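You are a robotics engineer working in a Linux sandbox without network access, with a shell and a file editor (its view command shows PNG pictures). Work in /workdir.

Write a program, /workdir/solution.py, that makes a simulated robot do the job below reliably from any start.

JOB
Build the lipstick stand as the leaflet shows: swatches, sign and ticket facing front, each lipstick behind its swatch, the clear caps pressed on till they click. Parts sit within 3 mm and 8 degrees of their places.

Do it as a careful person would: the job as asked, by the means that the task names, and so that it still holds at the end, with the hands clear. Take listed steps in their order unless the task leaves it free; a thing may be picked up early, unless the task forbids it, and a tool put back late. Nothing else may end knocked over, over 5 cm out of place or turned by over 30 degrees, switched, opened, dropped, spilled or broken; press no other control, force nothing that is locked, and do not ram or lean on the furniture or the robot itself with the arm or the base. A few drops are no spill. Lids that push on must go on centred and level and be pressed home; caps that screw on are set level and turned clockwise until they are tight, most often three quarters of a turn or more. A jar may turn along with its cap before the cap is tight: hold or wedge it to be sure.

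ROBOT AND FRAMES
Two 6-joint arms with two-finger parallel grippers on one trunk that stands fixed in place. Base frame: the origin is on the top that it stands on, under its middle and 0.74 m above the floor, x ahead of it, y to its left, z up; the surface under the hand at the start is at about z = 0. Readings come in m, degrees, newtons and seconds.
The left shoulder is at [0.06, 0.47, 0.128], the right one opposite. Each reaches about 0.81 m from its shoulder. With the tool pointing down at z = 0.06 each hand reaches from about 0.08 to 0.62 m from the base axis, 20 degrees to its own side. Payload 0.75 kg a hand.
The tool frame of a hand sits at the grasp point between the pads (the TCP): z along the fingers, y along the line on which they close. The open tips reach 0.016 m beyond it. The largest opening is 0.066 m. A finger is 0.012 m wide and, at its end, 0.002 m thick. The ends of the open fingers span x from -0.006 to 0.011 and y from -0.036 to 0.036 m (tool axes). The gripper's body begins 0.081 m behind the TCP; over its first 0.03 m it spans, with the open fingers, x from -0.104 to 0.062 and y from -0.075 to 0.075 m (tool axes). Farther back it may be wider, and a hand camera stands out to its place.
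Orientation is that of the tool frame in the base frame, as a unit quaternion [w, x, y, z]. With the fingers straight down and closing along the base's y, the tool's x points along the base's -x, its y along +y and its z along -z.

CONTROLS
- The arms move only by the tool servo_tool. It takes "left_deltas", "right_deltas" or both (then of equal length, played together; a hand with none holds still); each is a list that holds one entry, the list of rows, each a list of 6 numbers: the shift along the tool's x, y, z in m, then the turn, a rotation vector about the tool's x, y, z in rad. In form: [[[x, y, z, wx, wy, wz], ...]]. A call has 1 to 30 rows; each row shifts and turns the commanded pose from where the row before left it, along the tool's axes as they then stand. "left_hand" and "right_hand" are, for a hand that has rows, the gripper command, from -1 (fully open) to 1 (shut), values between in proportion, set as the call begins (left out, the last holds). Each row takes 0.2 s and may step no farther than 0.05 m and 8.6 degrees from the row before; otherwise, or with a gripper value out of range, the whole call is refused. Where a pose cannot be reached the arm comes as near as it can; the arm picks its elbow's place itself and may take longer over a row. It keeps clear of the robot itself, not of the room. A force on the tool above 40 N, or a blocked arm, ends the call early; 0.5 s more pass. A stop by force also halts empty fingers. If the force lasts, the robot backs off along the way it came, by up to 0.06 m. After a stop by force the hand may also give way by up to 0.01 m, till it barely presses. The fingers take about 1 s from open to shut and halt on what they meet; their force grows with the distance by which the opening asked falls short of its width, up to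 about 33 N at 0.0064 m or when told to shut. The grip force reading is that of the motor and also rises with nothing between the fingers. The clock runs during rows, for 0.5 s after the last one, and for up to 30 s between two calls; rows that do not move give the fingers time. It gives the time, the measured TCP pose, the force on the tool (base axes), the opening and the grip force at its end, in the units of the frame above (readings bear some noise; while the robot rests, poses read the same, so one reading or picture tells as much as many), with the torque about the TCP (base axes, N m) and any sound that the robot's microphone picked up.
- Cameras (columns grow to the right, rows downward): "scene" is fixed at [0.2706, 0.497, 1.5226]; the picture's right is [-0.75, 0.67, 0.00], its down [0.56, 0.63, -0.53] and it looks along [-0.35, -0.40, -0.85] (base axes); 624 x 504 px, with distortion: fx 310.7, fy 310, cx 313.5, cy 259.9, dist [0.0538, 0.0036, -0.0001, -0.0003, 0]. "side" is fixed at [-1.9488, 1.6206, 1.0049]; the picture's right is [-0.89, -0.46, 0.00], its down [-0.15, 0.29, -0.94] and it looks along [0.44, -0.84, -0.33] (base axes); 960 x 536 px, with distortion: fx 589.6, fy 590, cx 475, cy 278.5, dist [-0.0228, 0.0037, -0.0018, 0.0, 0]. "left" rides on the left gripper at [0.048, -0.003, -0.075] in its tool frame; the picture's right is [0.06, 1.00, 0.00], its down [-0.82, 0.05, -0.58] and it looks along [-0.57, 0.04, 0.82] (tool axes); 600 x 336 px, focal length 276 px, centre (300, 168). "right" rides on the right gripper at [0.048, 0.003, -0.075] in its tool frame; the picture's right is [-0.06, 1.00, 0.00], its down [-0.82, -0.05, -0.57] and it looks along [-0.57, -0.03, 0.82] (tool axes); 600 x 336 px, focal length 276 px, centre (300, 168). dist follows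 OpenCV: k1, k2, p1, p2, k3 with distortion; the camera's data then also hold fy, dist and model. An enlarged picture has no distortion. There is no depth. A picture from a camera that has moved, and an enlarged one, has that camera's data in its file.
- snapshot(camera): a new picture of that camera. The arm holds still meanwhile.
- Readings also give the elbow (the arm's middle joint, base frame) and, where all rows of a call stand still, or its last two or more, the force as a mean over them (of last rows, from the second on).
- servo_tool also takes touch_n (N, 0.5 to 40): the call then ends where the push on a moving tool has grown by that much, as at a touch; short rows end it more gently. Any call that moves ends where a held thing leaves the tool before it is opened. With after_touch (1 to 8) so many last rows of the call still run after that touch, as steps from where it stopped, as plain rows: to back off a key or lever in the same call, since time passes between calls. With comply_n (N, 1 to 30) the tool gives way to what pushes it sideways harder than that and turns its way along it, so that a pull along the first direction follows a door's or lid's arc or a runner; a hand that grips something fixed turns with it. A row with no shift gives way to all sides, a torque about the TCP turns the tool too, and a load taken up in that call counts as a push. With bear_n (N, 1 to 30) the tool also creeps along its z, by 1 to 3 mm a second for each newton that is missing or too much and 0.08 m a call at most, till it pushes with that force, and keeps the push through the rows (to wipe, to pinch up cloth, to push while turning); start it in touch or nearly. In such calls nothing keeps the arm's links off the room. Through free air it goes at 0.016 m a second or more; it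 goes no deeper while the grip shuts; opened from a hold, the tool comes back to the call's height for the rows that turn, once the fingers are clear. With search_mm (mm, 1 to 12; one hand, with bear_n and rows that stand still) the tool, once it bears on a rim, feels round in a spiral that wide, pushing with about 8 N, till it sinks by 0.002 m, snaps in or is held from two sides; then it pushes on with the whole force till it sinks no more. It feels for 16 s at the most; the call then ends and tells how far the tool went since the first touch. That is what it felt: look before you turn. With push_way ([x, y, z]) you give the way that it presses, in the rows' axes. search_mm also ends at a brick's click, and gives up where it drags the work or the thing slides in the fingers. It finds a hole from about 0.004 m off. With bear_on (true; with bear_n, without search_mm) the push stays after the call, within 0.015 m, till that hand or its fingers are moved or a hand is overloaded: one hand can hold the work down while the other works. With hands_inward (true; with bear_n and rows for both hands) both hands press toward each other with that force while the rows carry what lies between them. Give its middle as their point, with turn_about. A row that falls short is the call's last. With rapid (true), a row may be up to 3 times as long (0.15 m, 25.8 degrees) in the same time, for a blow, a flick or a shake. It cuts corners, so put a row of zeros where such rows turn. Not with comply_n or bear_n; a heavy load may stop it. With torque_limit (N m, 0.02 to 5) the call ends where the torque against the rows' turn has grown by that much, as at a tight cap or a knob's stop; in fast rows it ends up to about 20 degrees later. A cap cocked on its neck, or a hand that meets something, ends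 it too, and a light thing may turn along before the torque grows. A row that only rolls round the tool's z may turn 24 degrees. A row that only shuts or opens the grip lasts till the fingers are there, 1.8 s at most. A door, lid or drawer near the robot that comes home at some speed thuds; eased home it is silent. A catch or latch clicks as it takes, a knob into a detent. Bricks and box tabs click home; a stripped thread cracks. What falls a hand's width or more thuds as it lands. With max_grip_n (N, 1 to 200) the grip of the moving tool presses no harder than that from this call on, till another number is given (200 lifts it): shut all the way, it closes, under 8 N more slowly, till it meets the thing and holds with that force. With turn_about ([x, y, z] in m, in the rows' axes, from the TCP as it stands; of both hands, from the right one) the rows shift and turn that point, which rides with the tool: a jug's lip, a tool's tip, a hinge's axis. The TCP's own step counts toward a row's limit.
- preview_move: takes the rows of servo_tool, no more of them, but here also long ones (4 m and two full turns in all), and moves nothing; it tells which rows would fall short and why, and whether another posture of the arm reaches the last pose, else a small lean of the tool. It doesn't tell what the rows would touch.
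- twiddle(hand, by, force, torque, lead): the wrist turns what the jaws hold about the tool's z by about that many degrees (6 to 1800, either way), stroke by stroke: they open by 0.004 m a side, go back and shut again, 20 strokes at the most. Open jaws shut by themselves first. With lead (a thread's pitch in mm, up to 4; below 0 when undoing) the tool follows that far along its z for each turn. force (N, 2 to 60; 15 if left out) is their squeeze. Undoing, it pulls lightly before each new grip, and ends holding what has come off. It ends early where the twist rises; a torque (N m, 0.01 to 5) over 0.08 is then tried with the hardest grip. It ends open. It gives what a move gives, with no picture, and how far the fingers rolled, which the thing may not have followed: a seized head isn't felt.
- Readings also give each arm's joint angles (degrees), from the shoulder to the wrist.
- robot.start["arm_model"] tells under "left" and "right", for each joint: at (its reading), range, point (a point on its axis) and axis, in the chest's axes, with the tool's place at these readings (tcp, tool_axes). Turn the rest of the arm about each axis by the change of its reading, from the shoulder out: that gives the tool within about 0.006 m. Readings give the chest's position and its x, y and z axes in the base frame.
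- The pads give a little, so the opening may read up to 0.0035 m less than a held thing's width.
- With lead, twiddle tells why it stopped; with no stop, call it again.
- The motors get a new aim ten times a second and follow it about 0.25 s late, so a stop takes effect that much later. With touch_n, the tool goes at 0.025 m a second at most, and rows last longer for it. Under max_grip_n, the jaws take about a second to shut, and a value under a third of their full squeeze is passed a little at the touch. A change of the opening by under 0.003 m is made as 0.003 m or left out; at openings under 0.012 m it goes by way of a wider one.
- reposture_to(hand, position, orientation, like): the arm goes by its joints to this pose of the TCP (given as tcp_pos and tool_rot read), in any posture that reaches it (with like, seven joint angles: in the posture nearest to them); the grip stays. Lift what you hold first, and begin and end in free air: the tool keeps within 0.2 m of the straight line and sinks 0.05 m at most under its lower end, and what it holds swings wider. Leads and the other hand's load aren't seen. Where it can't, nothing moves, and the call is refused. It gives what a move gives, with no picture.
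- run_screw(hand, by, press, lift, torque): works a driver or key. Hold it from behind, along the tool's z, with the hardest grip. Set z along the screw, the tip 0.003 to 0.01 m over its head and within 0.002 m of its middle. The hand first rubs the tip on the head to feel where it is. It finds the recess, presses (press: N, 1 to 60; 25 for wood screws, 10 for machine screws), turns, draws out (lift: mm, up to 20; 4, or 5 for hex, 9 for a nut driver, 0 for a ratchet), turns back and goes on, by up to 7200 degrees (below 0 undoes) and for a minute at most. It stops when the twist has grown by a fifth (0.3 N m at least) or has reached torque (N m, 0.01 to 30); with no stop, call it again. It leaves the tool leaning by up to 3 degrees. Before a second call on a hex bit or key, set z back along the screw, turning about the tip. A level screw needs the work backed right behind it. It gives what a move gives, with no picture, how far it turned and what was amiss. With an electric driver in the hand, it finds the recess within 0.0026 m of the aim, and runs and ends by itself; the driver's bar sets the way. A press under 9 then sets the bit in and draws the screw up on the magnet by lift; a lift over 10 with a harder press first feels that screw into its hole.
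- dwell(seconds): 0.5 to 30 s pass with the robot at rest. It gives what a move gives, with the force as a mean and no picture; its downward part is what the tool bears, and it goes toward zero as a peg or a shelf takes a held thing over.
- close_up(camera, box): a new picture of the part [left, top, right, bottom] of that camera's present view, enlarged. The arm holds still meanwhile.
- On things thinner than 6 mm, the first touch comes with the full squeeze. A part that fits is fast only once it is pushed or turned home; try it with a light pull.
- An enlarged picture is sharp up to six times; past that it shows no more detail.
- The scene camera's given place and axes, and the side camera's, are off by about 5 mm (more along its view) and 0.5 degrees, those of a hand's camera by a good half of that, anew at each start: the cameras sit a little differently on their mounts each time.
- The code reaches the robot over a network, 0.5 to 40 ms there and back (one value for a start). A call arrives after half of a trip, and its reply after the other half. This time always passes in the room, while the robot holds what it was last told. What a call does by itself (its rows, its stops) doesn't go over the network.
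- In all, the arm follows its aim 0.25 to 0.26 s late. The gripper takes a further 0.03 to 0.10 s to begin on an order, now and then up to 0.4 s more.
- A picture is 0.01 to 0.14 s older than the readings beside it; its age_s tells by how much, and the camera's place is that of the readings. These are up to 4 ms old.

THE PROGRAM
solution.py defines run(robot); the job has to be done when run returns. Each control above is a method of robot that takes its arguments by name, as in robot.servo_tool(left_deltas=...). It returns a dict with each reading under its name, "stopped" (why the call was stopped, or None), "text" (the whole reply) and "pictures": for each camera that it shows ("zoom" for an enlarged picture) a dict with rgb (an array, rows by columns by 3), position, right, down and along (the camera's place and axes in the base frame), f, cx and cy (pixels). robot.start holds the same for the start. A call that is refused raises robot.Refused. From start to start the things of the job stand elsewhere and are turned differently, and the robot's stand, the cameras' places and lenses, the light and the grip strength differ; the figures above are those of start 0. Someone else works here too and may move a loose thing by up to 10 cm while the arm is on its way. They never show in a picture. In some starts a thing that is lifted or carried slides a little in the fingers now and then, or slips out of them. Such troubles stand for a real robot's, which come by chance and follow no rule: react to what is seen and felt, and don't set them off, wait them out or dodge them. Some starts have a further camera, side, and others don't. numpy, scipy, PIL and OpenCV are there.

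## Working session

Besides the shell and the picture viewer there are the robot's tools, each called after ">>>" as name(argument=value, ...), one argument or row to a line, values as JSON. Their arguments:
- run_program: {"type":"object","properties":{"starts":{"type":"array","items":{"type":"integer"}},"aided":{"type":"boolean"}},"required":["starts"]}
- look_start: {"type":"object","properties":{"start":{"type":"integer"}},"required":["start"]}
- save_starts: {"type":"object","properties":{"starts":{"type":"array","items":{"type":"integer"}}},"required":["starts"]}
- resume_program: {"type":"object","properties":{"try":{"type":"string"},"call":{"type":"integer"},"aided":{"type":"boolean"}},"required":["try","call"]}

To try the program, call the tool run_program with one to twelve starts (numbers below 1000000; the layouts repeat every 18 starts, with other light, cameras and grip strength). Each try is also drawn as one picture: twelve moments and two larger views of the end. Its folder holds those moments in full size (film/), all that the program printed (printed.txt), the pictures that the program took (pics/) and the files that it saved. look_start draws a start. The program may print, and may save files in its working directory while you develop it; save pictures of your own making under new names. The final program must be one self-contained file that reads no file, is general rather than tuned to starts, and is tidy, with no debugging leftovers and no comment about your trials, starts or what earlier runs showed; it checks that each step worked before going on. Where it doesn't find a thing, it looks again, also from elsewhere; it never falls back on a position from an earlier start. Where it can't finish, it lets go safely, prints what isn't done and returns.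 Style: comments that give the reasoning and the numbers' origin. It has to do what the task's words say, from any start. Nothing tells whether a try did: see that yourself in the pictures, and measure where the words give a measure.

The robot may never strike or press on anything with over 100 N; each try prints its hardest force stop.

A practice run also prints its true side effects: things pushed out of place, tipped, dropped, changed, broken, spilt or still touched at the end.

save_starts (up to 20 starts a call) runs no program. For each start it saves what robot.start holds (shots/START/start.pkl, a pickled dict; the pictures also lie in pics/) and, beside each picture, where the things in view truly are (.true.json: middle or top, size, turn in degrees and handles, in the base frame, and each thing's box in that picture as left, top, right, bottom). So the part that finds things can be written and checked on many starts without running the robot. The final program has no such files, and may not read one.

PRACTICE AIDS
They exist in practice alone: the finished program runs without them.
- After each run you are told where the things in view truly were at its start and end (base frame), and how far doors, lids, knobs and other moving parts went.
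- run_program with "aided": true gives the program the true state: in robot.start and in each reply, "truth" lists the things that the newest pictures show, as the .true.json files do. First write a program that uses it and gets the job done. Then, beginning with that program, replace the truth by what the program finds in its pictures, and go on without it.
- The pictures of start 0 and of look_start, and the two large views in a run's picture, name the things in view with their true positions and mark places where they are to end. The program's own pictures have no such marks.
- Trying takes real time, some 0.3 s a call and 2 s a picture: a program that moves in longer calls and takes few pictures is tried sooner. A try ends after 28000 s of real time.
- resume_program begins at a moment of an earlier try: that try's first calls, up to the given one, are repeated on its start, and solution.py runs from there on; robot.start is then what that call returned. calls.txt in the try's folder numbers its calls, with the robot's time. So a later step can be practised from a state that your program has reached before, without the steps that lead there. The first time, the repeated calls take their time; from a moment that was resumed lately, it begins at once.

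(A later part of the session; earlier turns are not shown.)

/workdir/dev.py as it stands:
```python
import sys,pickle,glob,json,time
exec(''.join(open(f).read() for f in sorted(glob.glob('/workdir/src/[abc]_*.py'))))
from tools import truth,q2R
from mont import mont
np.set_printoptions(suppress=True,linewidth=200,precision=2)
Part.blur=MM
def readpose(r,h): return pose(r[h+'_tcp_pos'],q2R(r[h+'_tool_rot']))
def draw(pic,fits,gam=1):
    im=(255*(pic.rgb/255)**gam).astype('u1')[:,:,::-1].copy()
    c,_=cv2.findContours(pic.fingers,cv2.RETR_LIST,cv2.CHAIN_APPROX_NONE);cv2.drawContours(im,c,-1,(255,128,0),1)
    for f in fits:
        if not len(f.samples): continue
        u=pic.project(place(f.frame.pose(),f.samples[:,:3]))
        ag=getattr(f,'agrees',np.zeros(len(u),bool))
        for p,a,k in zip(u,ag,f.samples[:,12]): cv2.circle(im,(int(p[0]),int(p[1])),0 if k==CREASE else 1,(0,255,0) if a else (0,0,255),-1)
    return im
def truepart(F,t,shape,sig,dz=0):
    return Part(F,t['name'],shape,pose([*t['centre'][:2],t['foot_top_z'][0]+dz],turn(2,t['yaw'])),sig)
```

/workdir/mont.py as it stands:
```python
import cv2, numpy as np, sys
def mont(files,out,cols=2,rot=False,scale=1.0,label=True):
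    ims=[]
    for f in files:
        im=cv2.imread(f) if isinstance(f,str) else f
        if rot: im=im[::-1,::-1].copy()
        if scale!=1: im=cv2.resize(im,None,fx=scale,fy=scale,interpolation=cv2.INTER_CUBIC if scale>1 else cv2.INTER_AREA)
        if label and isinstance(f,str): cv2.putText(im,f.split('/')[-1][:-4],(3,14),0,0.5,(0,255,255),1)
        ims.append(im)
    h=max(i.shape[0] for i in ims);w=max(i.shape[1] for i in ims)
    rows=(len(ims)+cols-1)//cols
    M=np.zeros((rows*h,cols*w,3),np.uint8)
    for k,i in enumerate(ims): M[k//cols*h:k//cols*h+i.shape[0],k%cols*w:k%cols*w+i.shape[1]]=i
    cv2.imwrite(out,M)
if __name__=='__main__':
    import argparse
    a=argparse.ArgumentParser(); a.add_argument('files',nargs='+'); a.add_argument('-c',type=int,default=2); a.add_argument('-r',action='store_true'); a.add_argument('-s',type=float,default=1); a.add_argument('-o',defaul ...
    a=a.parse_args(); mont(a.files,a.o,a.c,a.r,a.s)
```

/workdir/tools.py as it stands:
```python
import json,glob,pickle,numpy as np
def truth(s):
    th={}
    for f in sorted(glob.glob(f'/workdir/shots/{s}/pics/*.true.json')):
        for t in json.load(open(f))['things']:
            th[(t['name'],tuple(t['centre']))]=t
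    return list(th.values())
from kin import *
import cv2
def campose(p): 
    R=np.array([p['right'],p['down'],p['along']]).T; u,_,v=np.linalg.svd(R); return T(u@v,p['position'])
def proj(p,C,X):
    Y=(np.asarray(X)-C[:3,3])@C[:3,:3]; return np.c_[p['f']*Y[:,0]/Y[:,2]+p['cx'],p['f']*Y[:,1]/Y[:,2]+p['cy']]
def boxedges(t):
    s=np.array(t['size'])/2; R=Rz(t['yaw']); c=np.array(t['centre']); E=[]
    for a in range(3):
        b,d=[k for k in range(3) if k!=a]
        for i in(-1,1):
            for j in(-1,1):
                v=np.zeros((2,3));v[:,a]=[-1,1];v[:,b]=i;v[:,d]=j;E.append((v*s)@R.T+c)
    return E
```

View /workdir/start0/pics/000_scene.png

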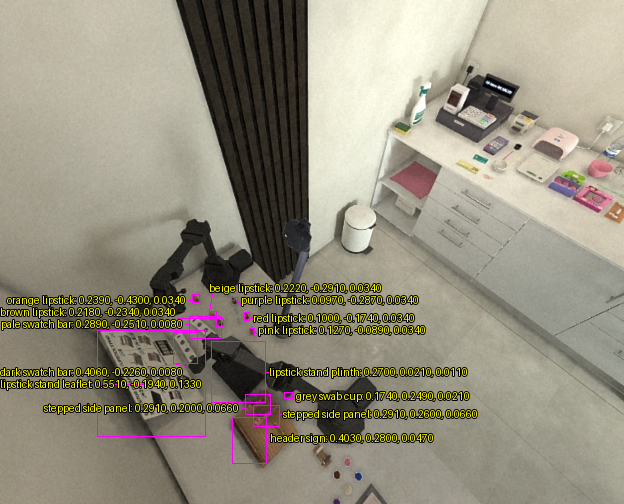

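```bash
cd /workdir && cat solution.py; cat explore.py; cat kin.py; ls runs/*/ | head -80; ls runs/005_start0/pics | head -100
```

```text
import numpy as np
from scipy.spatial.transform import Rotation as Rot
def rv2R(v): return Rot.from_rotvec(v).as_matrix()
def R2rv(R): return Rot.from_matrix(R).as_rotvec()
def q2R(q): return Rot.from_quat([q[1],q[2],q[3],q[0]]).as_matrix()
def Rx(d): return rv2R([np.radians(d),0,0])
def Ry(d): return rv2R([0,np.radians(d),0])
def Rz(d): return rv2R([0,0,np.radians(d)])
DOWN=np.diag([-1.,1,-1])
def T(R=np.eye(3),p=(0,0,0)):
    M=np.eye(4);M[:3,:3]=R;M[:3,3]=p;return M
inv=np.linalg.inv
SH={'left':np.array([.06,.47,.1279]),'right':np.array([.06,-.47,.1279])}
# canonical joints (deg): waist about +z, shoulder, elbow, roll, wrist pitch, wrist roll
def fk(h,q):
    R=Rz(q[0])@Ry(q[1]); e=SH[h]+R@[.06,0,.3]
    R=R@Ry(q[2]); w=e+R@[0,0,.3]
    R=R@Rz(q[3])@Ry(q[4])@Rz(q[5])
    return T(R,w+R@[0,0,.1997])
def ik(h,M):
    w=M[:3,3]-M[:3,2]*.1997-SH[h]
    a=np.degrees(np.arctan2(w[1],w[0])); r=np.hypot(w[0],w[1]); d=np.hypot(r,w[2]); L=np.hypot(.06,.3)
    c=(d*d-L*L-.09)/(2*L*.3)
    b=np.arccos(np.clip(c,-1,1)); off=np.arctan2(.06,.3)
    s=np.arctan2(r,w[2])-np.arctan2(.3*np.sin(b),L+.3*np.cos(b))-off
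    q1,q2=np.degrees(s),np.degrees(b+off)
    W=(Rz(a)@Ry(q1+q2)).T@M[:3,:3]
    e=Rot.from_matrix(W).as_euler('ZYZ',degrees=True)
    return np.array([a,q1,q2,*e])
def canon(h,j):
    j=np.array(j)[[0,1,3,4,5,6]]
    return j*([-1,1,1,-1,1,-1] if h=='left' else 1)
import pickle
class Rig:
    def __init__(s,robot):
        s.robot=robot; s.r=robot.start; s.cmd={h:s.meas(h) for h in SH}; s.log=[]
    def meas(s,h): return T(q2R(s.r[h+'_tool_rot']),s.r[h+'_tcp_pos'])
    def rec(s,kind,**k):
        s.log.append(dict(kind=kind,r={a:b for a,b in s.r.items() if a not in('pictures','arm_model')},cmd={h:s.cmd[h].copy() for h in SH},**k))
    def goto(s,h,M,still=0,step=.03,**kw):
        M0=s.cmd[h]; rv=R2rv(M0[:3,:3].T@M[:3,:3]); dp=M[:3,3]-M0[:3,3]
        n=int(max(1,np.ceil(np.linalg.norm(dp)/step),np.ceil(np.degrees(np.linalg.norm(rv))/7)))
        rows=[];Rc=M0[:3,:3]
        for i in range(n):
            rows.append([float(x) for x in list(Rc.T@dp/n)+list(rv/n)]); Rc=Rc@rv2R(rv/n)
        rows+=[[0.]*6]*still
        s.r=s.robot.servo_tool(**{h+'_deltas':[rows]},**kw); s.cmd[h]=M.copy()
        if s.r['stopped']: print('STOP',s.r['stopped']); s.cmd[h]=s.meas(h)
        s.rec('move',h=h)
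    def snap(s,h,box=None,name=''):
        r=s.robot.snapshot(camera=h) if box is None else s.robot.close_up(camera=h,box=box)
        p=dict(list(r['pictures'].values())[0]); s.rec('pic',h=h,pic=p,name=name); return p
    def dump(s): pickle.dump(s.log,open('log.pkl','wb'))
def aim(h,tgt,dist,yaw,pitch,roll=0,up=12):
    R=Rz(yaw)@Ry(pitch)@Rx(roll)@DOWN
    a=np.radians(35-up); d=R@[-np.sin(a),0,np.cos(a)]
    return T(R,np.array(tgt)-d*dist-R@[.048,0,-.075])
def okq(h,M):
    q=ik(h,M)
    return np.linalg.norm(fk(h,q)[:3,3]-M[:3,3])<1e-4 and q[2]>28 and q[4]<120 and abs(q[5])<165 and q[1]>-12 and abs(q[3])<80
def run(robot):
    g=Rig(robot);h='right'
    M0=T(Rz(60)@DOWN,[.28,-.10,.26])
    g.goto('left',T(DOWN,[.35,.4,.28]))
    g.goto(h,M0)
    def mv(dz,n,tag,**kw):
        g.r=robot.servo_tool(right_deltas=[[[0,0,dz/n,0,0,0]]*n],**kw);g.cmd[h]=g.cmd[h]@T(p=[0,0,dz]);g.rec('move',h=h,tag=tag)
        if g.r['stopped']: print(g.r['stopped'])
    for k in range(12): mv(1e-5,1,'tiny')
    for k in range(6): mv(1e-4,10,'tiny10')
    for tag,n,kw in (('n1',1,{}),('n15',15,{}),('touch',3,dict(touch_n=30))):
        for k in range(7):
            mv(-.03,2,'up');mv(.015,2,'pre');mv(.015,n,tag,**kw)
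    for k in range(6):
        mv(-.02,2,'up');mv(.02,2,'pre');mv(0,3,'bear',bear_n=5,push_way=[0,0,1])
        if k==0: print(g.r['text'])
        mv(0,2,'after')
        g.r=robot.reposture_to(hand=h,position=[float(v) for v in M0[:3,3]],orientation=[float(v) for v in np.roll(Rot.from_matrix(M0[:3,:3]).as_quat(),1)]);g.cmd[h]=M0;g.rec('move',h=h,tag='rep')
    g.dump()
import pickle
class Rig:
    def __init__(s,robot):
        s.robot=robot; s.r=robot.start; s.cmd={h:s.meas(h) for h in SH}; s.log=[]
    def meas(s,h): return T(q2R(s.r[h+'_tool_rot']),s.r[h+'_tcp_pos'])
    def rec(s,kind,**k):
        s.log.append(dict(kind=kind,r={a:b for a,b in s.r.items() if a not in('pictures','arm_model')},cmd={h:s.cmd[h].copy() for h in SH},**k))
    def goto(s,h,M,still=0,step=.03,**kw):
        M0=s.cmd[h]; rv=R2rv(M0[:3,:3].T@M[:3,:3]); dp=M[:3,3]-M0[:3,3]
        n=int(max(1,np.ceil(np.linalg.norm(dp)/step),np.ceil(np.degrees(np.linalg.norm(rv))/7)))
        rows=[];Rc=M0[:3,:3]
        for i in range(n):
            rows.append([float(x) for x in list(Rc.T@dp/n)+list(rv/n)]); Rc=Rc@rv2R(rv/n)
        rows+=[[0.]*6]*still
        s.r=s.robot.servo_tool(**{h+'_deltas':[rows]},**kw); s.cmd[h]=M.copy()
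        if s.r['stopped']: print('STOP',s.r['stopped']); s.cmd[h]=s.meas(h)
        s.rec('move',h=h)
    def snap(s,h,box=None,name=''):
        r=s.robot.snapshot(camera=h) if box is None else s.robot.close_up(camera=h,box=box)
        p=dict(list(r['pictures'].values())[0]); s.rec('pic',h=h,pic=p,name=name); return p
    def dump(s): pickle.dump(s.log,open('log.pkl','wb'))
def aim(h,tgt,dist,yaw,pitch,roll=0,up=12):
    R=Rz(yaw)@Ry(pitch)@Rx(roll)@DOWN
    a=np.radians(35-up); d=R@[-np.sin(a),0,np.cos(a)]
    return T(R,np.array(tgt)-d*dist-R@[.048,0,-.075])
def okq(h,M):
    q=ik(h,M)
    return np.linalg.norm(fk(h,q)[:3,3]-M[:3,3])<1e-4 and q[2]>28 and q[4]<120 and abs(q[5])<165 and q[1]>-12 and abs(q[3])<80
import numpy as np
from scipy.spatial.transform import Rotation as Rot
def rv2R(v): return Rot.from_rotvec(v).as_matrix()
def R2rv(R): return Rot.from_matrix(R).as_rotvec()
def q2R(q): return Rot.from_quat([q[1],q[2],q[3],q[0]]).as_matrix()
def Rx(d): return rv2R([np.radians(d),0,0])
def Ry(d): return rv2R([0,np.radians(d),0])
def Rz(d): return rv2R([0,0,np.radians(d)])
DOWN=np.diag([-1.,1,-1])
def T(R=np.eye(3),p=(0,0,0)):
    M=np.eye(4);M[:3,:3]=R;M[:3,3]=p;return M
inv=np.linalg.inv
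SH={'left':np.array([.06,.47,.1279]),'right':np.array([.06,-.47,.1279])}
# canonical joints (deg): waist about +z, shoulder, elbow, roll, wrist pitch, wrist roll
def fk(h,q):
    R=Rz(q[0])@Ry(q[1]); e=SH[h]+R@[.06,0,.3]
    R=R@Ry(q[2]); w=e+R@[0,0,.3]
    R=R@Rz(q[3])@Ry(q[4])@Rz(q[5])
    return T(R,w+R@[0,0,.1997])
def ik(h,M):
    w=M[:3,3]-M[:3,2]*.1997-SH[h]
    a=np.degrees(np.arctan2(w[1],w[0])); r=np.hypot(w[0],w[1]); d=np.hypot(r,w[2]); L=np.hypot(.06,.3)
    c=(d*d-L*L-.09)/(2*L*.3)
    b=np.arccos(np.clip(c,-1,1)); off=np.arctan2(.06,.3)
    s=np.arctan2(r,w[2])-np.arctan2(.3*np.sin(b),L+.3*np.cos(b))-off
    q1,q2=np.degrees(s),np.degrees(b+off)
    W=(Rz(a)@Ry(q1+q2)).T@M[:3,:3]
    e=Rot.from_matrix(W).as_euler('ZYZ',degrees=True)
    return np.array([a,q1,q2,*e])
def canon(h,j):
    j=np.array(j)[[0,1,3,4,5,6]]
    return j*([-1,1,1,-1,1,-1] if h=='left' else 1)
runs/002_start1/:
pics

runs/003_start0/:
a0.png
a1.png
a2.png
a3.png
a40.png
a41.png
a42.png
a43.png
a5.png
a6.png
a7.png
a8.png
calls.txt
film
film.png
pics
printed.txt
solution.py

runs/004_start0/:
b0.png
b00.png
b01.png
b02.png
b03.png
b1.png
b10.png
b11.png
b12.png
b13.png
b2.png
b20.png
b21.png
b22.png
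c0.png
c1.png
calls.txt
d0.png
d1.png
d2.png
d3.png
d4.png
film
film.png
pics
printed.txt
solution.py

runs/005_start0/:
calls.txt
film
film.png
log.pkl
pics
printed.txt
solution.py

runs/005_start1/:
calls.txt
film
film.png
log.pkl
pics
printed.txt
solution.py

runs/006_start0/:
calls.txt
film
film.png
log.pkl
pics
printed.txt
solution.py

runs/007_start2/:
000_left.json
000_left.png
000_right.json
000_right.png
000_scene.json
000_scene.png
000_side.json
000_side.png
006_left.json
006_left.png
008_left.json
008_left.png
010_left.json
010_left.png
013_left.json
013_left.png
015_left.json
015_left.png
064_left.json
064_left.png
068_left.json
068_left.png
071_left.json
071_left.png
073_left.json
073_left.png
075_left.json
075_left.png
078_left.json
078_left.png
080_left.json
080_left.png
082_left.json
082_left.png
085_left.json
085_left.png
087_left.json
087_left.png
090_left.json
090_left.png
092_left.json
092_left.png
094_left.json
094_left.png
097_left.json
097_left.png
099_left.json
099_left.png
101_left.json
101_left.png
104_left.json
104_left.png
106_left.json
106_left.png
110_right.json
110_right.png
113_right.json
113_right.png
115_right.json
115_right.png
117_right.json
117_right.png
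119_right.json
119_right.png
167_right.json
167_right.png
171_right.json
171_right.png
173_right.json
173_right.png
176_right.json
176_right.png
178_right.json
178_right.png
180_right.json
180_right.png
182_right.json
182_right.png
185_right.json
185_right.png
187_right.json
187_right.png
189_right.json
189_right.png
191_right.json
191_right.png
193_right.json
193_right.png
196_right.json
196_right.png
198_right.json
198_right.png
200_right.json
200_right.png
202_right.json
202_right.png
204_right.json
204_right.png
206_right.json
206_right.png
```

```bash
cd /workdir && cat old/an4.py; cat old/an6.py | head -150; python -c "
from tools import *
for t in truth(0): print(t)
"
```

```text
from dev import *
Tool.SLOP=np.array([.5]*6)
res={}
for s,runs in ((0,('005_start0','006_start0')),(1,('005_start1',))):
    st=pickle.load(open(f'shots/{s}/start.pkl','rb'));F=Filter()
    tools={h:Tool(F,h,readpose(st,h),.066) for h in HANDS}
    mount={h:inv(readpose(st,h))@camera_pose(st['pictures'][h]) for h in HANDS}
    cams={h:Frame(F,mount[h],spread(2.5,.3),tools[h]) for h in HANDS}
    parts=[truepart(F,t,PLINTH if 'plinth' in t['name'] else BAR,spread([.4,.4,.05],[.02,.02,.4])) for t in truth(s) if 'plinth' in t['name'] or ' bar' in t['name']]
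    ims=[];out=[]
    for run in runs:
      for e in pickle.load(open(f'runs/{run}/log.pkl','rb')):
        if e['kind']!='pic' or e['name'] in('grip',): continue
        h=e['h'];rd=camera_pose(e['pic'])@inv(mount[h])
        if norm(rd[:3,3]-tools[h].read[:3,3])>.003: F.forget(tools[h].slop,Tool.SLOP);tools[h].errors[-6:]=0
        tools[h].read=rd;tools[h].width=e['r'][h+'_width']
        pic=Picture(e['pic'],cams[h],parts);fits=[]
        if len(out)<3 or out[-3]['h']!=h or e['name']=='fing':
            f=EdgeFit(pic,tools[h],finger_shape(tools[h].width),True);ok=tools[h].width>.01 and f.run(.4);pic.mask_fingers();fits.append(f)
        if e['name']!='fing':
          for p in parts:
            f=EdgeFit(pic,p,p.shape);f.ok=f.run(.5);fits.append(f)
        ims.append(draw(pic,fits,.7))
        W=tools[h].motion()
        out.append(dict(h=h,e=e,q=inverse(h,rd),err=tools[h].errors[:6]+tools[h].errors[6:],cam=cams[h].pose(),sup=[round(f.support,2) for f in fits],P=F.P[tools[h].slop,tools[h].slop].copy()))
    for h in HANDS: print(s,h,tools[h].errors[:6],step_of(inv(mount[h])@cams[h].local)*([1000]*3+[57.3]*3))
    print([o['sup'] for o in out[:46:3]])
    res[s]=out
    if s==0: mont([ims[i] for i in (0,5,26,47,56,74,94,104)],'tmp/m.png',2,True)
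pickle.dump(res,open('tmp/an4.pkl','wb'))
from dev import *
import scipy.linalg as sl
G=dict(pl_bot=2,pl_w=220,pl_d=170,sl_x=85,sl_y=24,sl_w=7.2,sl_l=81.2,tk_y=-68,tk_w=4,tk_l=71,cup_x=75,cup_y=-60,cup_r=19.5,
 bar_l=200,bar_w=38,bar_h=16,hole_x=42,hole_y=0,hole_r=12,bs_x=85,bs_w=9,bs_l=19,
 s1=16,p1=30.5,s2=56,p2=70.5,nb=90,top=110,f=-55,a0=-42,a1=-26,e=-13,b0=0,b1=16,po=29,n0=39,n1=43,bk=55,th=3,
 l_r=10.5,l_h=30,l_r2=8.3,l_h2=48,l_r3=6.2,c_r=10.5,c_ri=8.5,c_h=43,c_hi=41,u_r=18,u_ri=15,u_h=42,sg_l=200,sg_h=85,sg_t=3,t_l=70,t_h=40,t_t=3,
 r_x0=-100,r_x1=100,r_y0=-60,r_y1=125,r_h=16,
 Ax=8.3,Az=15.6,Bx=-1.7,Bz=16.1,At=1.6,Nx=15.1,Ny=9.8,Fx=-17.7,Fy=4.,Ay=0)
FIXED={'Az','Ax','sg_t'}
def shapes(g):
    g=type('g',(),g);S={}
    s=S['plinth']=Shape();x,y=g.pl_w/2,g.pl_d/2;s.prism([(-x,-y),(x,-y),(x,y),(-x,y)],2,g.pl_bot,22,DARK,6);s.box((-110,110),(-85,85),(2,22))
    for k in(-1,1): s.slot(k*g.sl_x,g.sl_y,22,g.sl_w,g.sl_l);s.ring((k*g.cup_x,g.cup_y,22),g.cup_r,kind=HOLE)
    s.slot(0,g.tk_y,22,g.tk_l,g.tk_w)
    s=S['bar']=Shape().block(g.bar_l,g.bar_w,g.bar_h,trim=4);s.boxes=[];s.box((-99.5,99.5),(-18.5,18.5),(0,15.5))
    for k in(-1,0,1): s.ring((k*g.hole_x,g.hole_y,g.bar_h),g.hole_r,kind=HOLE)
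    for k in(-1,1): s.slot(k*g.bs_x,0,g.bar_h,g.bs_w,g.bs_l)
    s=S['panel']=Shape();s.prism([(g.f,0),(g.bk,0),(g.bk,g.top),(g.n1,g.top),(g.n1,g.nb),(g.n0,g.nb),(g.n0,g.top),(g.po,g.top),(g.po,g.s2),(g.b1,g.s2),(g.b1,g.p2),(g.b0,g.p2),(g.b0,g.s2),(g.e,g.s2),(g.e,g.s1),(g.a1,g.s1),(g.a1,g.p1),(g.a0,g.p1),(g.a0,g.s1),(g.f,g.s1)],0,-g.th,g.th)
    for ys,zs in(((-54.5,54.5),(0.5,15.5)),((-41.5,-26.5),(15,30)),((-12.5,54.5),(15,55.5)),((.5,15.5),(55,70)),((29.5,54.5),(55,109))): s.box((-2.7,2.7),ys,zs)
    s=S['lipstick']=Shape();s.cylinder(g.l_r,0,g.l_h);s.cylinder(g.l_r2,g.l_h,g.l_h2);s.cylinder(g.l_r3,g.l_h2,58);s.ring((0,0,0),g.l_r,-UP);s.ring((0,0,g.l_h),g.l_r);s.ring((0,0,g.l_h2),g.l_r2)
    s=S['cap']=Shape();s.cylinder(g.c_r,0,g.c_h,False);s.cylinder(g.c_ri,0,g.c_hi,False);s.ring((0,0,0),g.c_r,-UP);s.ring((0,0,g.c_h),g.c_r);s.ring((0,0,g.c_hi),g.c_ri);s.ring((0,0,0),g.c_ri);s.box((0,.1),(0,.1),(0,.1))
    s=S['cup']=Shape();s.cylinder(g.u_r,0,g.u_h);s.ring((0,0,0),g.u_r,-UP);s.ring((0,0,g.u_h),g.u_r);s.ring((0,0,g.u_h),g.u_ri,kind=HOLE)
    S['sign']=Shape().block(g.sg_l,g.sg_t,g.sg_h,trim=6);S['ticket']=Shape().block(g.t_l,g.t_t,g.t_h)
    s=S['rack']=Shape();s.prism([(g.r_x0,g.r_y0),(g.r_x1,g.r_y0),(g.r_x1,g.r_y1),(g.r_x0,g.r_y1)],2,0,g.r_h,ANY,5);s.box((g.r_x0+1,g.r_x1-1),(g.r_y0+1,g.r_y1-1),(0,15.5))
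    return S
def fingers(g,w):
    global FINGER_EDGES
    import dev
    g=type('g',(),g)
    dev.FINGER_EDGES=(((g.Ax,g.At,g.Az),(g.Nx,g.Ny,-12.4),(1,0,1)),((g.Ax,g.Ay,g.Az),(g.Bx,g.Ay,g.Bz),(0,-1,0)),((g.Bx,g.Ay,g.Bz),(g.Fx,g.Fy,-33.9),(0,-1,0)))
    return finger_shape(w)
for k in G: G[k]+=.0137*(1+hash(len(k))%3)*(k not in FIXED)*np.random.default_rng(sum(map(ord,k))).uniform(.5,1.5)
res=pickle.load(open('tmp/an4.pkl','rb'));S=shapes(G);keys=[k for k in G if k not in FIXED]
F=Filter();views=[];allparts={};stops=[];prior=[]
def reg(fr,sig): prior.append((fr,fr.local.copy(),sig));return fr
for s in res:
    st=pickle.load(open(f'shots/{s}/start.pkl','rb'));parts=[]
    TT=truth(s)
    if s==0: TT+=[dict(name='price ticket',centre=[.286,.34,0],foot_top_z=[.008],yaw=-90),dict(name='lipstick cap',centre=[.207,-.125,0],foot_top_z=[0],yaw=-90),dict(name='rack',centre=[.291,.28,0],foot_top_z=[0],yaw=-90)]
    for t in TT:
        kind=t['name'].split()[-1]
        if kind not in S: continue
        sig=spread([.4,.4,.05],[.02,.02,.4]) if kind not in('panel','sign','ticket') else spread([.4,.4,.4],[2 if kind=='sign' else .5,1 if kind=='panel' else .1,.4])
        if kind=='rack': sig=sig*.01
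        p=truepart(F,t,S[kind],sig,.014 if kind=='panel' else 0);p.kind=kind;parts.append(reg(p,sig))
    mount={h:inv(readpose(st,h))@camera_pose(st['pictures'][h]) for h in HANDS}
    mts={h:reg(Frame(F,mount[h],spread(3,.3)),spread(3,.3)) for h in HANDS}
    last=None
    for o in res[s]:
        h=o['h']
        if last is None or last.h!=h or norm(last.q-o['q'])>.5:
            last=reg(Frame(F,o['cam'],spread(1.5,.4)),spread(6,2));last.h=h;last.q=o['q'];last.s=s;last.o=o;last.mt=mts[h];stops.append(last)
        views.append((o,last,parts,mts[h]))
    allparts[s]=parts
class Cam:
    def __init__(c,stop,mt,w,fing): c.stop=stop;c.local=mt.local;c.parent=type('t',(),dict(width=w));c.mt=mt;c.fing=fing
    def pose(c): return c.mt.pose() if c.fing else c.stop.pose()
    def motion(c): return c.mt.motion() if c.fing else c.stop.motion()
world=Frame(F,np.eye(4),spread(1e-6,1e-6));reg(world,spread(1e-3,1e-3))
n=len(F.P);m=len(keys);G0=dict(G)
for it,reach in enumerate((6,5,4,3,3,2,2,2)):
    S=shapes(G);dS=[shapes({**G,k:G[k]+1e-4}) for k in keys[:-8]]
    for s in allparts:
        for p in allparts[s]: p.shape=S[p.kind]
    H=np.zeros((n+m,n+m));b=np.zeros(n+m);ims=[];stat={}
    for o,stop,parts,mt in views:
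        e=o['e'];w=e['r'][o['h']+'_width'];fing=e['name']=='fing'
        if w<.01: continue
        fits=[]
        for fing in ((True,) if fing else (True,False) if e['pic']['f']<300 else (False,)):
          pic=Picture(e['pic'],Cam(stop,mt,w,fing),[] if fing else parts)
          for p in ([world] if fing else parts):
            sh=fingers(G,w) if fing else p.shape;M=p.pose();eye=place(inv(M),pic.camera.pose()[:3,3])
            f=EdgeFit.__new__(EdgeFit);f.picture=pic;f.frame=p;f.own_fingers=fing;f.L=np.eye(6)
            sm=sh.edges if fing else sh.seen_from(eye);vis=np.ones(len(sm),bool) if fing else pic.in_view(place(M,sm[:,:3]),p)
            if vis.sum()<10: continue
            f.samples=sm[vis];J,off,con,mer=f.profiles(int(reach*max(1,pic.f/500)**.5)+1)
            rr=reach*max(1,pic.f/500)**.5
            k=np.clip((mer*np.exp(-.5*(off/rr*1.5)**2)).argmax(1),1,len(off)-2);i=np.arange(len(k));a_,b_,c_=con[i,k-1],con[i,k],con[i,k+1]
            d=off[k]+.25*np.clip((a_-c_)/np.minimum(a_-2*b_+c_,-1e-6),-2,2);mer=mer[i,k];num=f.samples[:,13].astype(int);cre=f.samples[:,12]==CREASE
            sh_=(.15+.08*MM*f.scale)*np.where(cre,2,1);wd=sh_+.25*reach*(reach>2)+.15
            wt=mer*(mer>.15)/(.09+np.bincount(num)[num]*sh_**2)/(1+(d/(1.5*wd))**2)**2*(.1 if fing and e['name']!='fing' else 1)
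            f.agrees=(abs(d)<2*wd)&(mer>.2);fits.append(f) if not fing else 0
            A=np.zeros((len(d),m))
            for j,key in enumerate(keys):
                if fing!=(j>=m-8): continue
                s2=fingers({**G,key:G[key]+1e-4},w).edges if fing else dS[j][p.kind]
                if not fing:
                    if s2.walls==sh.walls and s2.edges.shape==sh.edges.shape and (s2.edges==sh.edges).all(): continue
                    s2=s2.seen_from(eye)
                if s2.shape==sm.shape: A[:,j]=(J[:,:3]*((s2[vis,:3]-sm[vis,:3])@M[:3,:3].T)).sum(1)/1e-4
            W=p.motion()-pic.camera.motion();c=np.flatnonzero(abs(W).sum(0));A=np.c_[J@W[:,c],A];c=np.r_[c,n+np.arange(m)]
            H[np.ix_(c,c)]+=A.T@(A*wt[:,None]);b[c]+=A.T@(wt*d)
            if not fing: stat.setdefault(p.kind,[]).append((f.agrees[~cre].mean(),np.median(abs(d/f.scale*1000)[f.agrees]) if f.agrees.any() else 0))
        ims.append(draw(pic,fits,.7))
    for fr,M0,sig in prior: H[fr.index,fr.index]+=np.diag(1/sig**2);b[fr.index]-=step_of(inv(M0)@fr.local)/sig**2
    for j,k in enumerate(keys):
        sg=.15 if k in('pl_w','pl_d','bar_l','sg_l','sg_h','t_h','top') else 30 if k.startswith('r_') else 2
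        H[n+j,n+j]+=1/sg**2;b[n+j]-=(G[k]-G0[k])/sg**2
    C=inv(H);x=C@b;F.step(x[:n])
    for j,k in enumerate(keys): G[k]+=x[n+j]
print({k:np.mean(v,0).round(2).tolist() for k,v in stat.items()})
print(' '.join(f'{k}={G[k]:.2f}({np.sqrt(C[n+j,n+j]):.2f})' for j,k in enumerate(keys)))
for fr,M0,sig in prior:
    if not hasattr(fr,'q') and (not hasattr(fr,'kind') or fr.kind in('panel','sign','ticket')): print(getattr(fr,'name','mount'),step_of(inv(M0)@fr.local)*([1000]*3+[57.3]*3))
pickle.dump([dict(s=t.s,h=t.h,q=t.q,e=t.o['e'],cam=t.local,mount=t.mt.local,C=C[t.index,t.index]) for t in stops],open('tmp/an6.pkl','wb'))
pickle.dump(ims,open('tmp/ims.pkl','wb'))
mont([ims[i] for i in (62,70,74,87,108,117)],'tmp/m.png',2,True)
{'name': 'lipstick stand plinth', 'centre': [0.27, 0.021, 0.011], 'size': [0.22, 0.17, 0.022], 'yaw': -85.0, 'tilt': 0, 'foot_top_z': [0.0, 0.022], 'box': [168, 296, 235, 323]}
{'name': 'stepped side panel', 'centre': [0.291, 0.26, 0.066], 'size': [0.006, 0.11, 0.124], 'yaw': -90.0, 'tilt': 0, 'foot_top_z': [0.004, 0.128], 'box': [144, 309, 159, 328]}
{'name': 'stepped side panel', 'centre': [0.291, 0.2, 0.066], 'size': [0.006, 0.11, 0.124], 'yaw': -90.0, 'tilt': 0, 'foot_top_z': [0.004, 0.128], 'box': [150, 294, 172, 323]}
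{'name': 'pale swatch bar', 'centre': [0.289, -0.251, 0.008], 'size': [0.2, 0.038, 0.016], 'yaw': -79.0, 'tilt': 0, 'foot_top_z': [0.0, 0.016], 'box': [230, 282, 260, 299]}
{'name': 'dark swatch bar', 'centre': [0.406, -0.226, 0.008], 'size': [0.2, 0.038, 0.016], 'yaw': -92.0, 'tilt': 0, 'foot_top_z': [0.0, 0.016], 'box': [206, 280, 244, 296]}
{'name': 'header sign', 'centre': [0.403, 0.28, 0.047], 'size': [0.2, 0.003, 0.085], 'yaw': -90.0, 'tilt': 2, 'foot_top_z': [0.004, 0.089], 'box': [102, 301, 151, 331]}
{'name': 'white swab cup', 'centre': [0.087, 0.207, 0.021], 'size': [0.036, 0.036, 0.042], 'yaw': -65.0, 'tilt': 0, 'foot_top_z': [0.0, 0.042], 'box': [188, 323, 199, 336]}
{'name': 'grey swab cup', 'centre': [0.174, 0.249, 0.021], 'size': [0.036, 0.036, 0.042], 'yaw': -62.0, 'tilt': 0, 'foot_top_z': [0.0, 0.042], 'box': [165, 323, 176, 335]}
{'name': 'beige lipstick', 'centre': [0.222, -0.291, 0.034], 'size': [0.021, 0.021, 0.068], 'yaw': -93.0, 'tilt': 0, 'foot_top_z': [0.0, 0.068], 'box': [260, 278, 265, 292]}
{'name': 'pink lipstick', 'centre': [0.127, -0.089, 0.034], 'size': [0.021, 0.021, 0.068], 'yaw': -63.0, 'tilt': 0, 'foot_top_z': [0.0, 0.068]}
{'name': 'orange lipstick', 'centre': [0.239, -0.43, 0.034], 'size': [0.021, 0.021, 0.068], 'yaw': -120.0, 'tilt': 0, 'foot_top_z': [0.0, 0.068], 'box': [278, 269, 283, 283]}
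{'name': 'red lipstick', 'centre': [0.1, -0.174, 0.034], 'size': [0.021, 0.021, 0.068], 'yaw': -66.0, 'tilt': 0, 'foot_top_z': [0.0, 0.068], 'box': [260, 289, 265, 304]}
{'name': 'purple lipstick', 'centre': [0.097, -0.287, 0.034], 'size': [0.021, 0.021, 0.068], 'yaw': -126.0, 'tilt': 0, 'foot_top_z': [0.0, 0.068], 'box': [278, 282, 283, 296]}
{'name': 'brown lipstick', 'centre': [0.218, -0.234, 0.034], 'size': [0.021, 0.021, 0.068], 'yaw': -88.0, 'tilt': 0, 'foot_top_z': [0.0, 0.068], 'box': [252, 282, 257, 296]}
{'name': 'lipstick stand leaflet', 'centre': [0.551, -0.194, 0.133], 'size': [0.42, 0.193, 0.265], 'yaw': -92.0, 'tilt': 0, 'foot_top_z': [0.0, 0.265], 'box': [145, 225, 246, 304]}
```

```bash
cd /workdir && python -c "
import pickle,cv2
from mont import mont
L=[e for e in pickle.load(open('runs/006_start0/log.pkl','rb')) if e['kind']=='pic']
print([(i,e['name'],e['h'],round(e['pic']['f'])) for i,e in enumerate(L)])
L5=[e for e in pickle.load(open('runs/005_start0/log.pkl','rb')) if e['kind']=='pic']
ims=[L5[0]['pic']['rgb'],L5[26]['pic']['rgb']]+[L[i]['pic']['rgb'] for i in (10,24,28,41,50,60,62,71)]
mont([i[:,:,::-1] for i in ims],'tmp/m.png',2,True)
"
```

```text
[(0, 'fing', 'left', 276), (1, 'fing', 'left', 551), (2, 'fing', 'right', 276), (3, 'fing', 'right', 551), (4, 'fing', 'left', 276), (5, 'fing', 'left', 551), (6, 'fing', 'right', 276), (7, 'fing', 'right', 551), (8, 'fing', 'left', 276), (9, 'fing', 'left', 551), (10, 'fing', 'right', 276), (11, 'fing', 'right', 551), (12, 'fing', 'left', 276), (13, 'fing', 'left', 551), (14, 'fing', 'right', 276), (15, 'fing', 'right', 551), (16, 'fing', 'left', 276), (17, 'fing', 'left', 551), (18, 'fing', 'right', 276), (19, 'fing', 'right', 551), (20, 'grip', 'right', 276), (21, 'grip', 'right', 331), (22, 'grip',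 'right', 276), (23, 'grip', 'right', 331), (24, 'grip', 'right', 276), (25, 'grip', 'right', 331), (26, 'grip', 'right', 276), (27, 'grip', 'right', 331), (28, 'grip', 'right', 276), (29, 'grip', 'right', 331), (30, 'rack', 'left', 276), (31, 'rack', 'left', 551), (32, 'rack', 'left', 551), (33, 'rack', 'left', 276), (34, 'rack', 'left', 551), (35, 'rack', 'left', 551), (36, 'rack', 'left', 276), (37, 'rack', 'left', 551), (38, 'rack', 'left', 551), (39, 'rack', 'left', 276), (40, 'rack', 'left', 551), (41, 'rack', 'left', 551), (42, 'rack', 'left', 276), (43, 'rack', 'left', 551), (44, 'rack', 'left', 551), (45, 'plinth', 'left', 276), (46, 'plinth', 'left', 551), (47, 'plinth', 'left', 551), (48, 'plinth', 'left', 551), (49, 'plinth', 'left', 276), (50, 'plinth', 'left', 551), (51, 'plinth', 'left', 551), (52, 'plinth', 'left', 551), (53, 'cup', 'left', 276), (54, 'cup', 'left', 1102), (55, 'plinth', 'right', 276), (56, 'plinth', 'right', 551), (57, 'plinth', 'right', 551), (58, 'plinth', 'right', 551), (59, 'plinth', 'right', 276), (60, 'plinth', 'right', 551), (61, 'plinth', 'right', 551), (62, 'plinth', 'right', 551), (63, 'bar', 'right', 276), (64, 'bar', 'right', 551), (65, 'bar', 'right', 1653), (66, 'bar', 'right', 276), (67, 'bar', 'right', 551), (68, 'bar', 'right', 1653), (69, 'bar', 'right', 276), (70, 'bar', 'right', 551), (71, 'bar', 'right', 1653), (72, 'bar', 'right', 276), (73, 'bar', 'right', 551), (74, 'bar', 'right', 1653), (75, 'bar', 'right', 276), (76, 'bar', 'right', 551), (77, 'bar', 'right', 1653)]
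```

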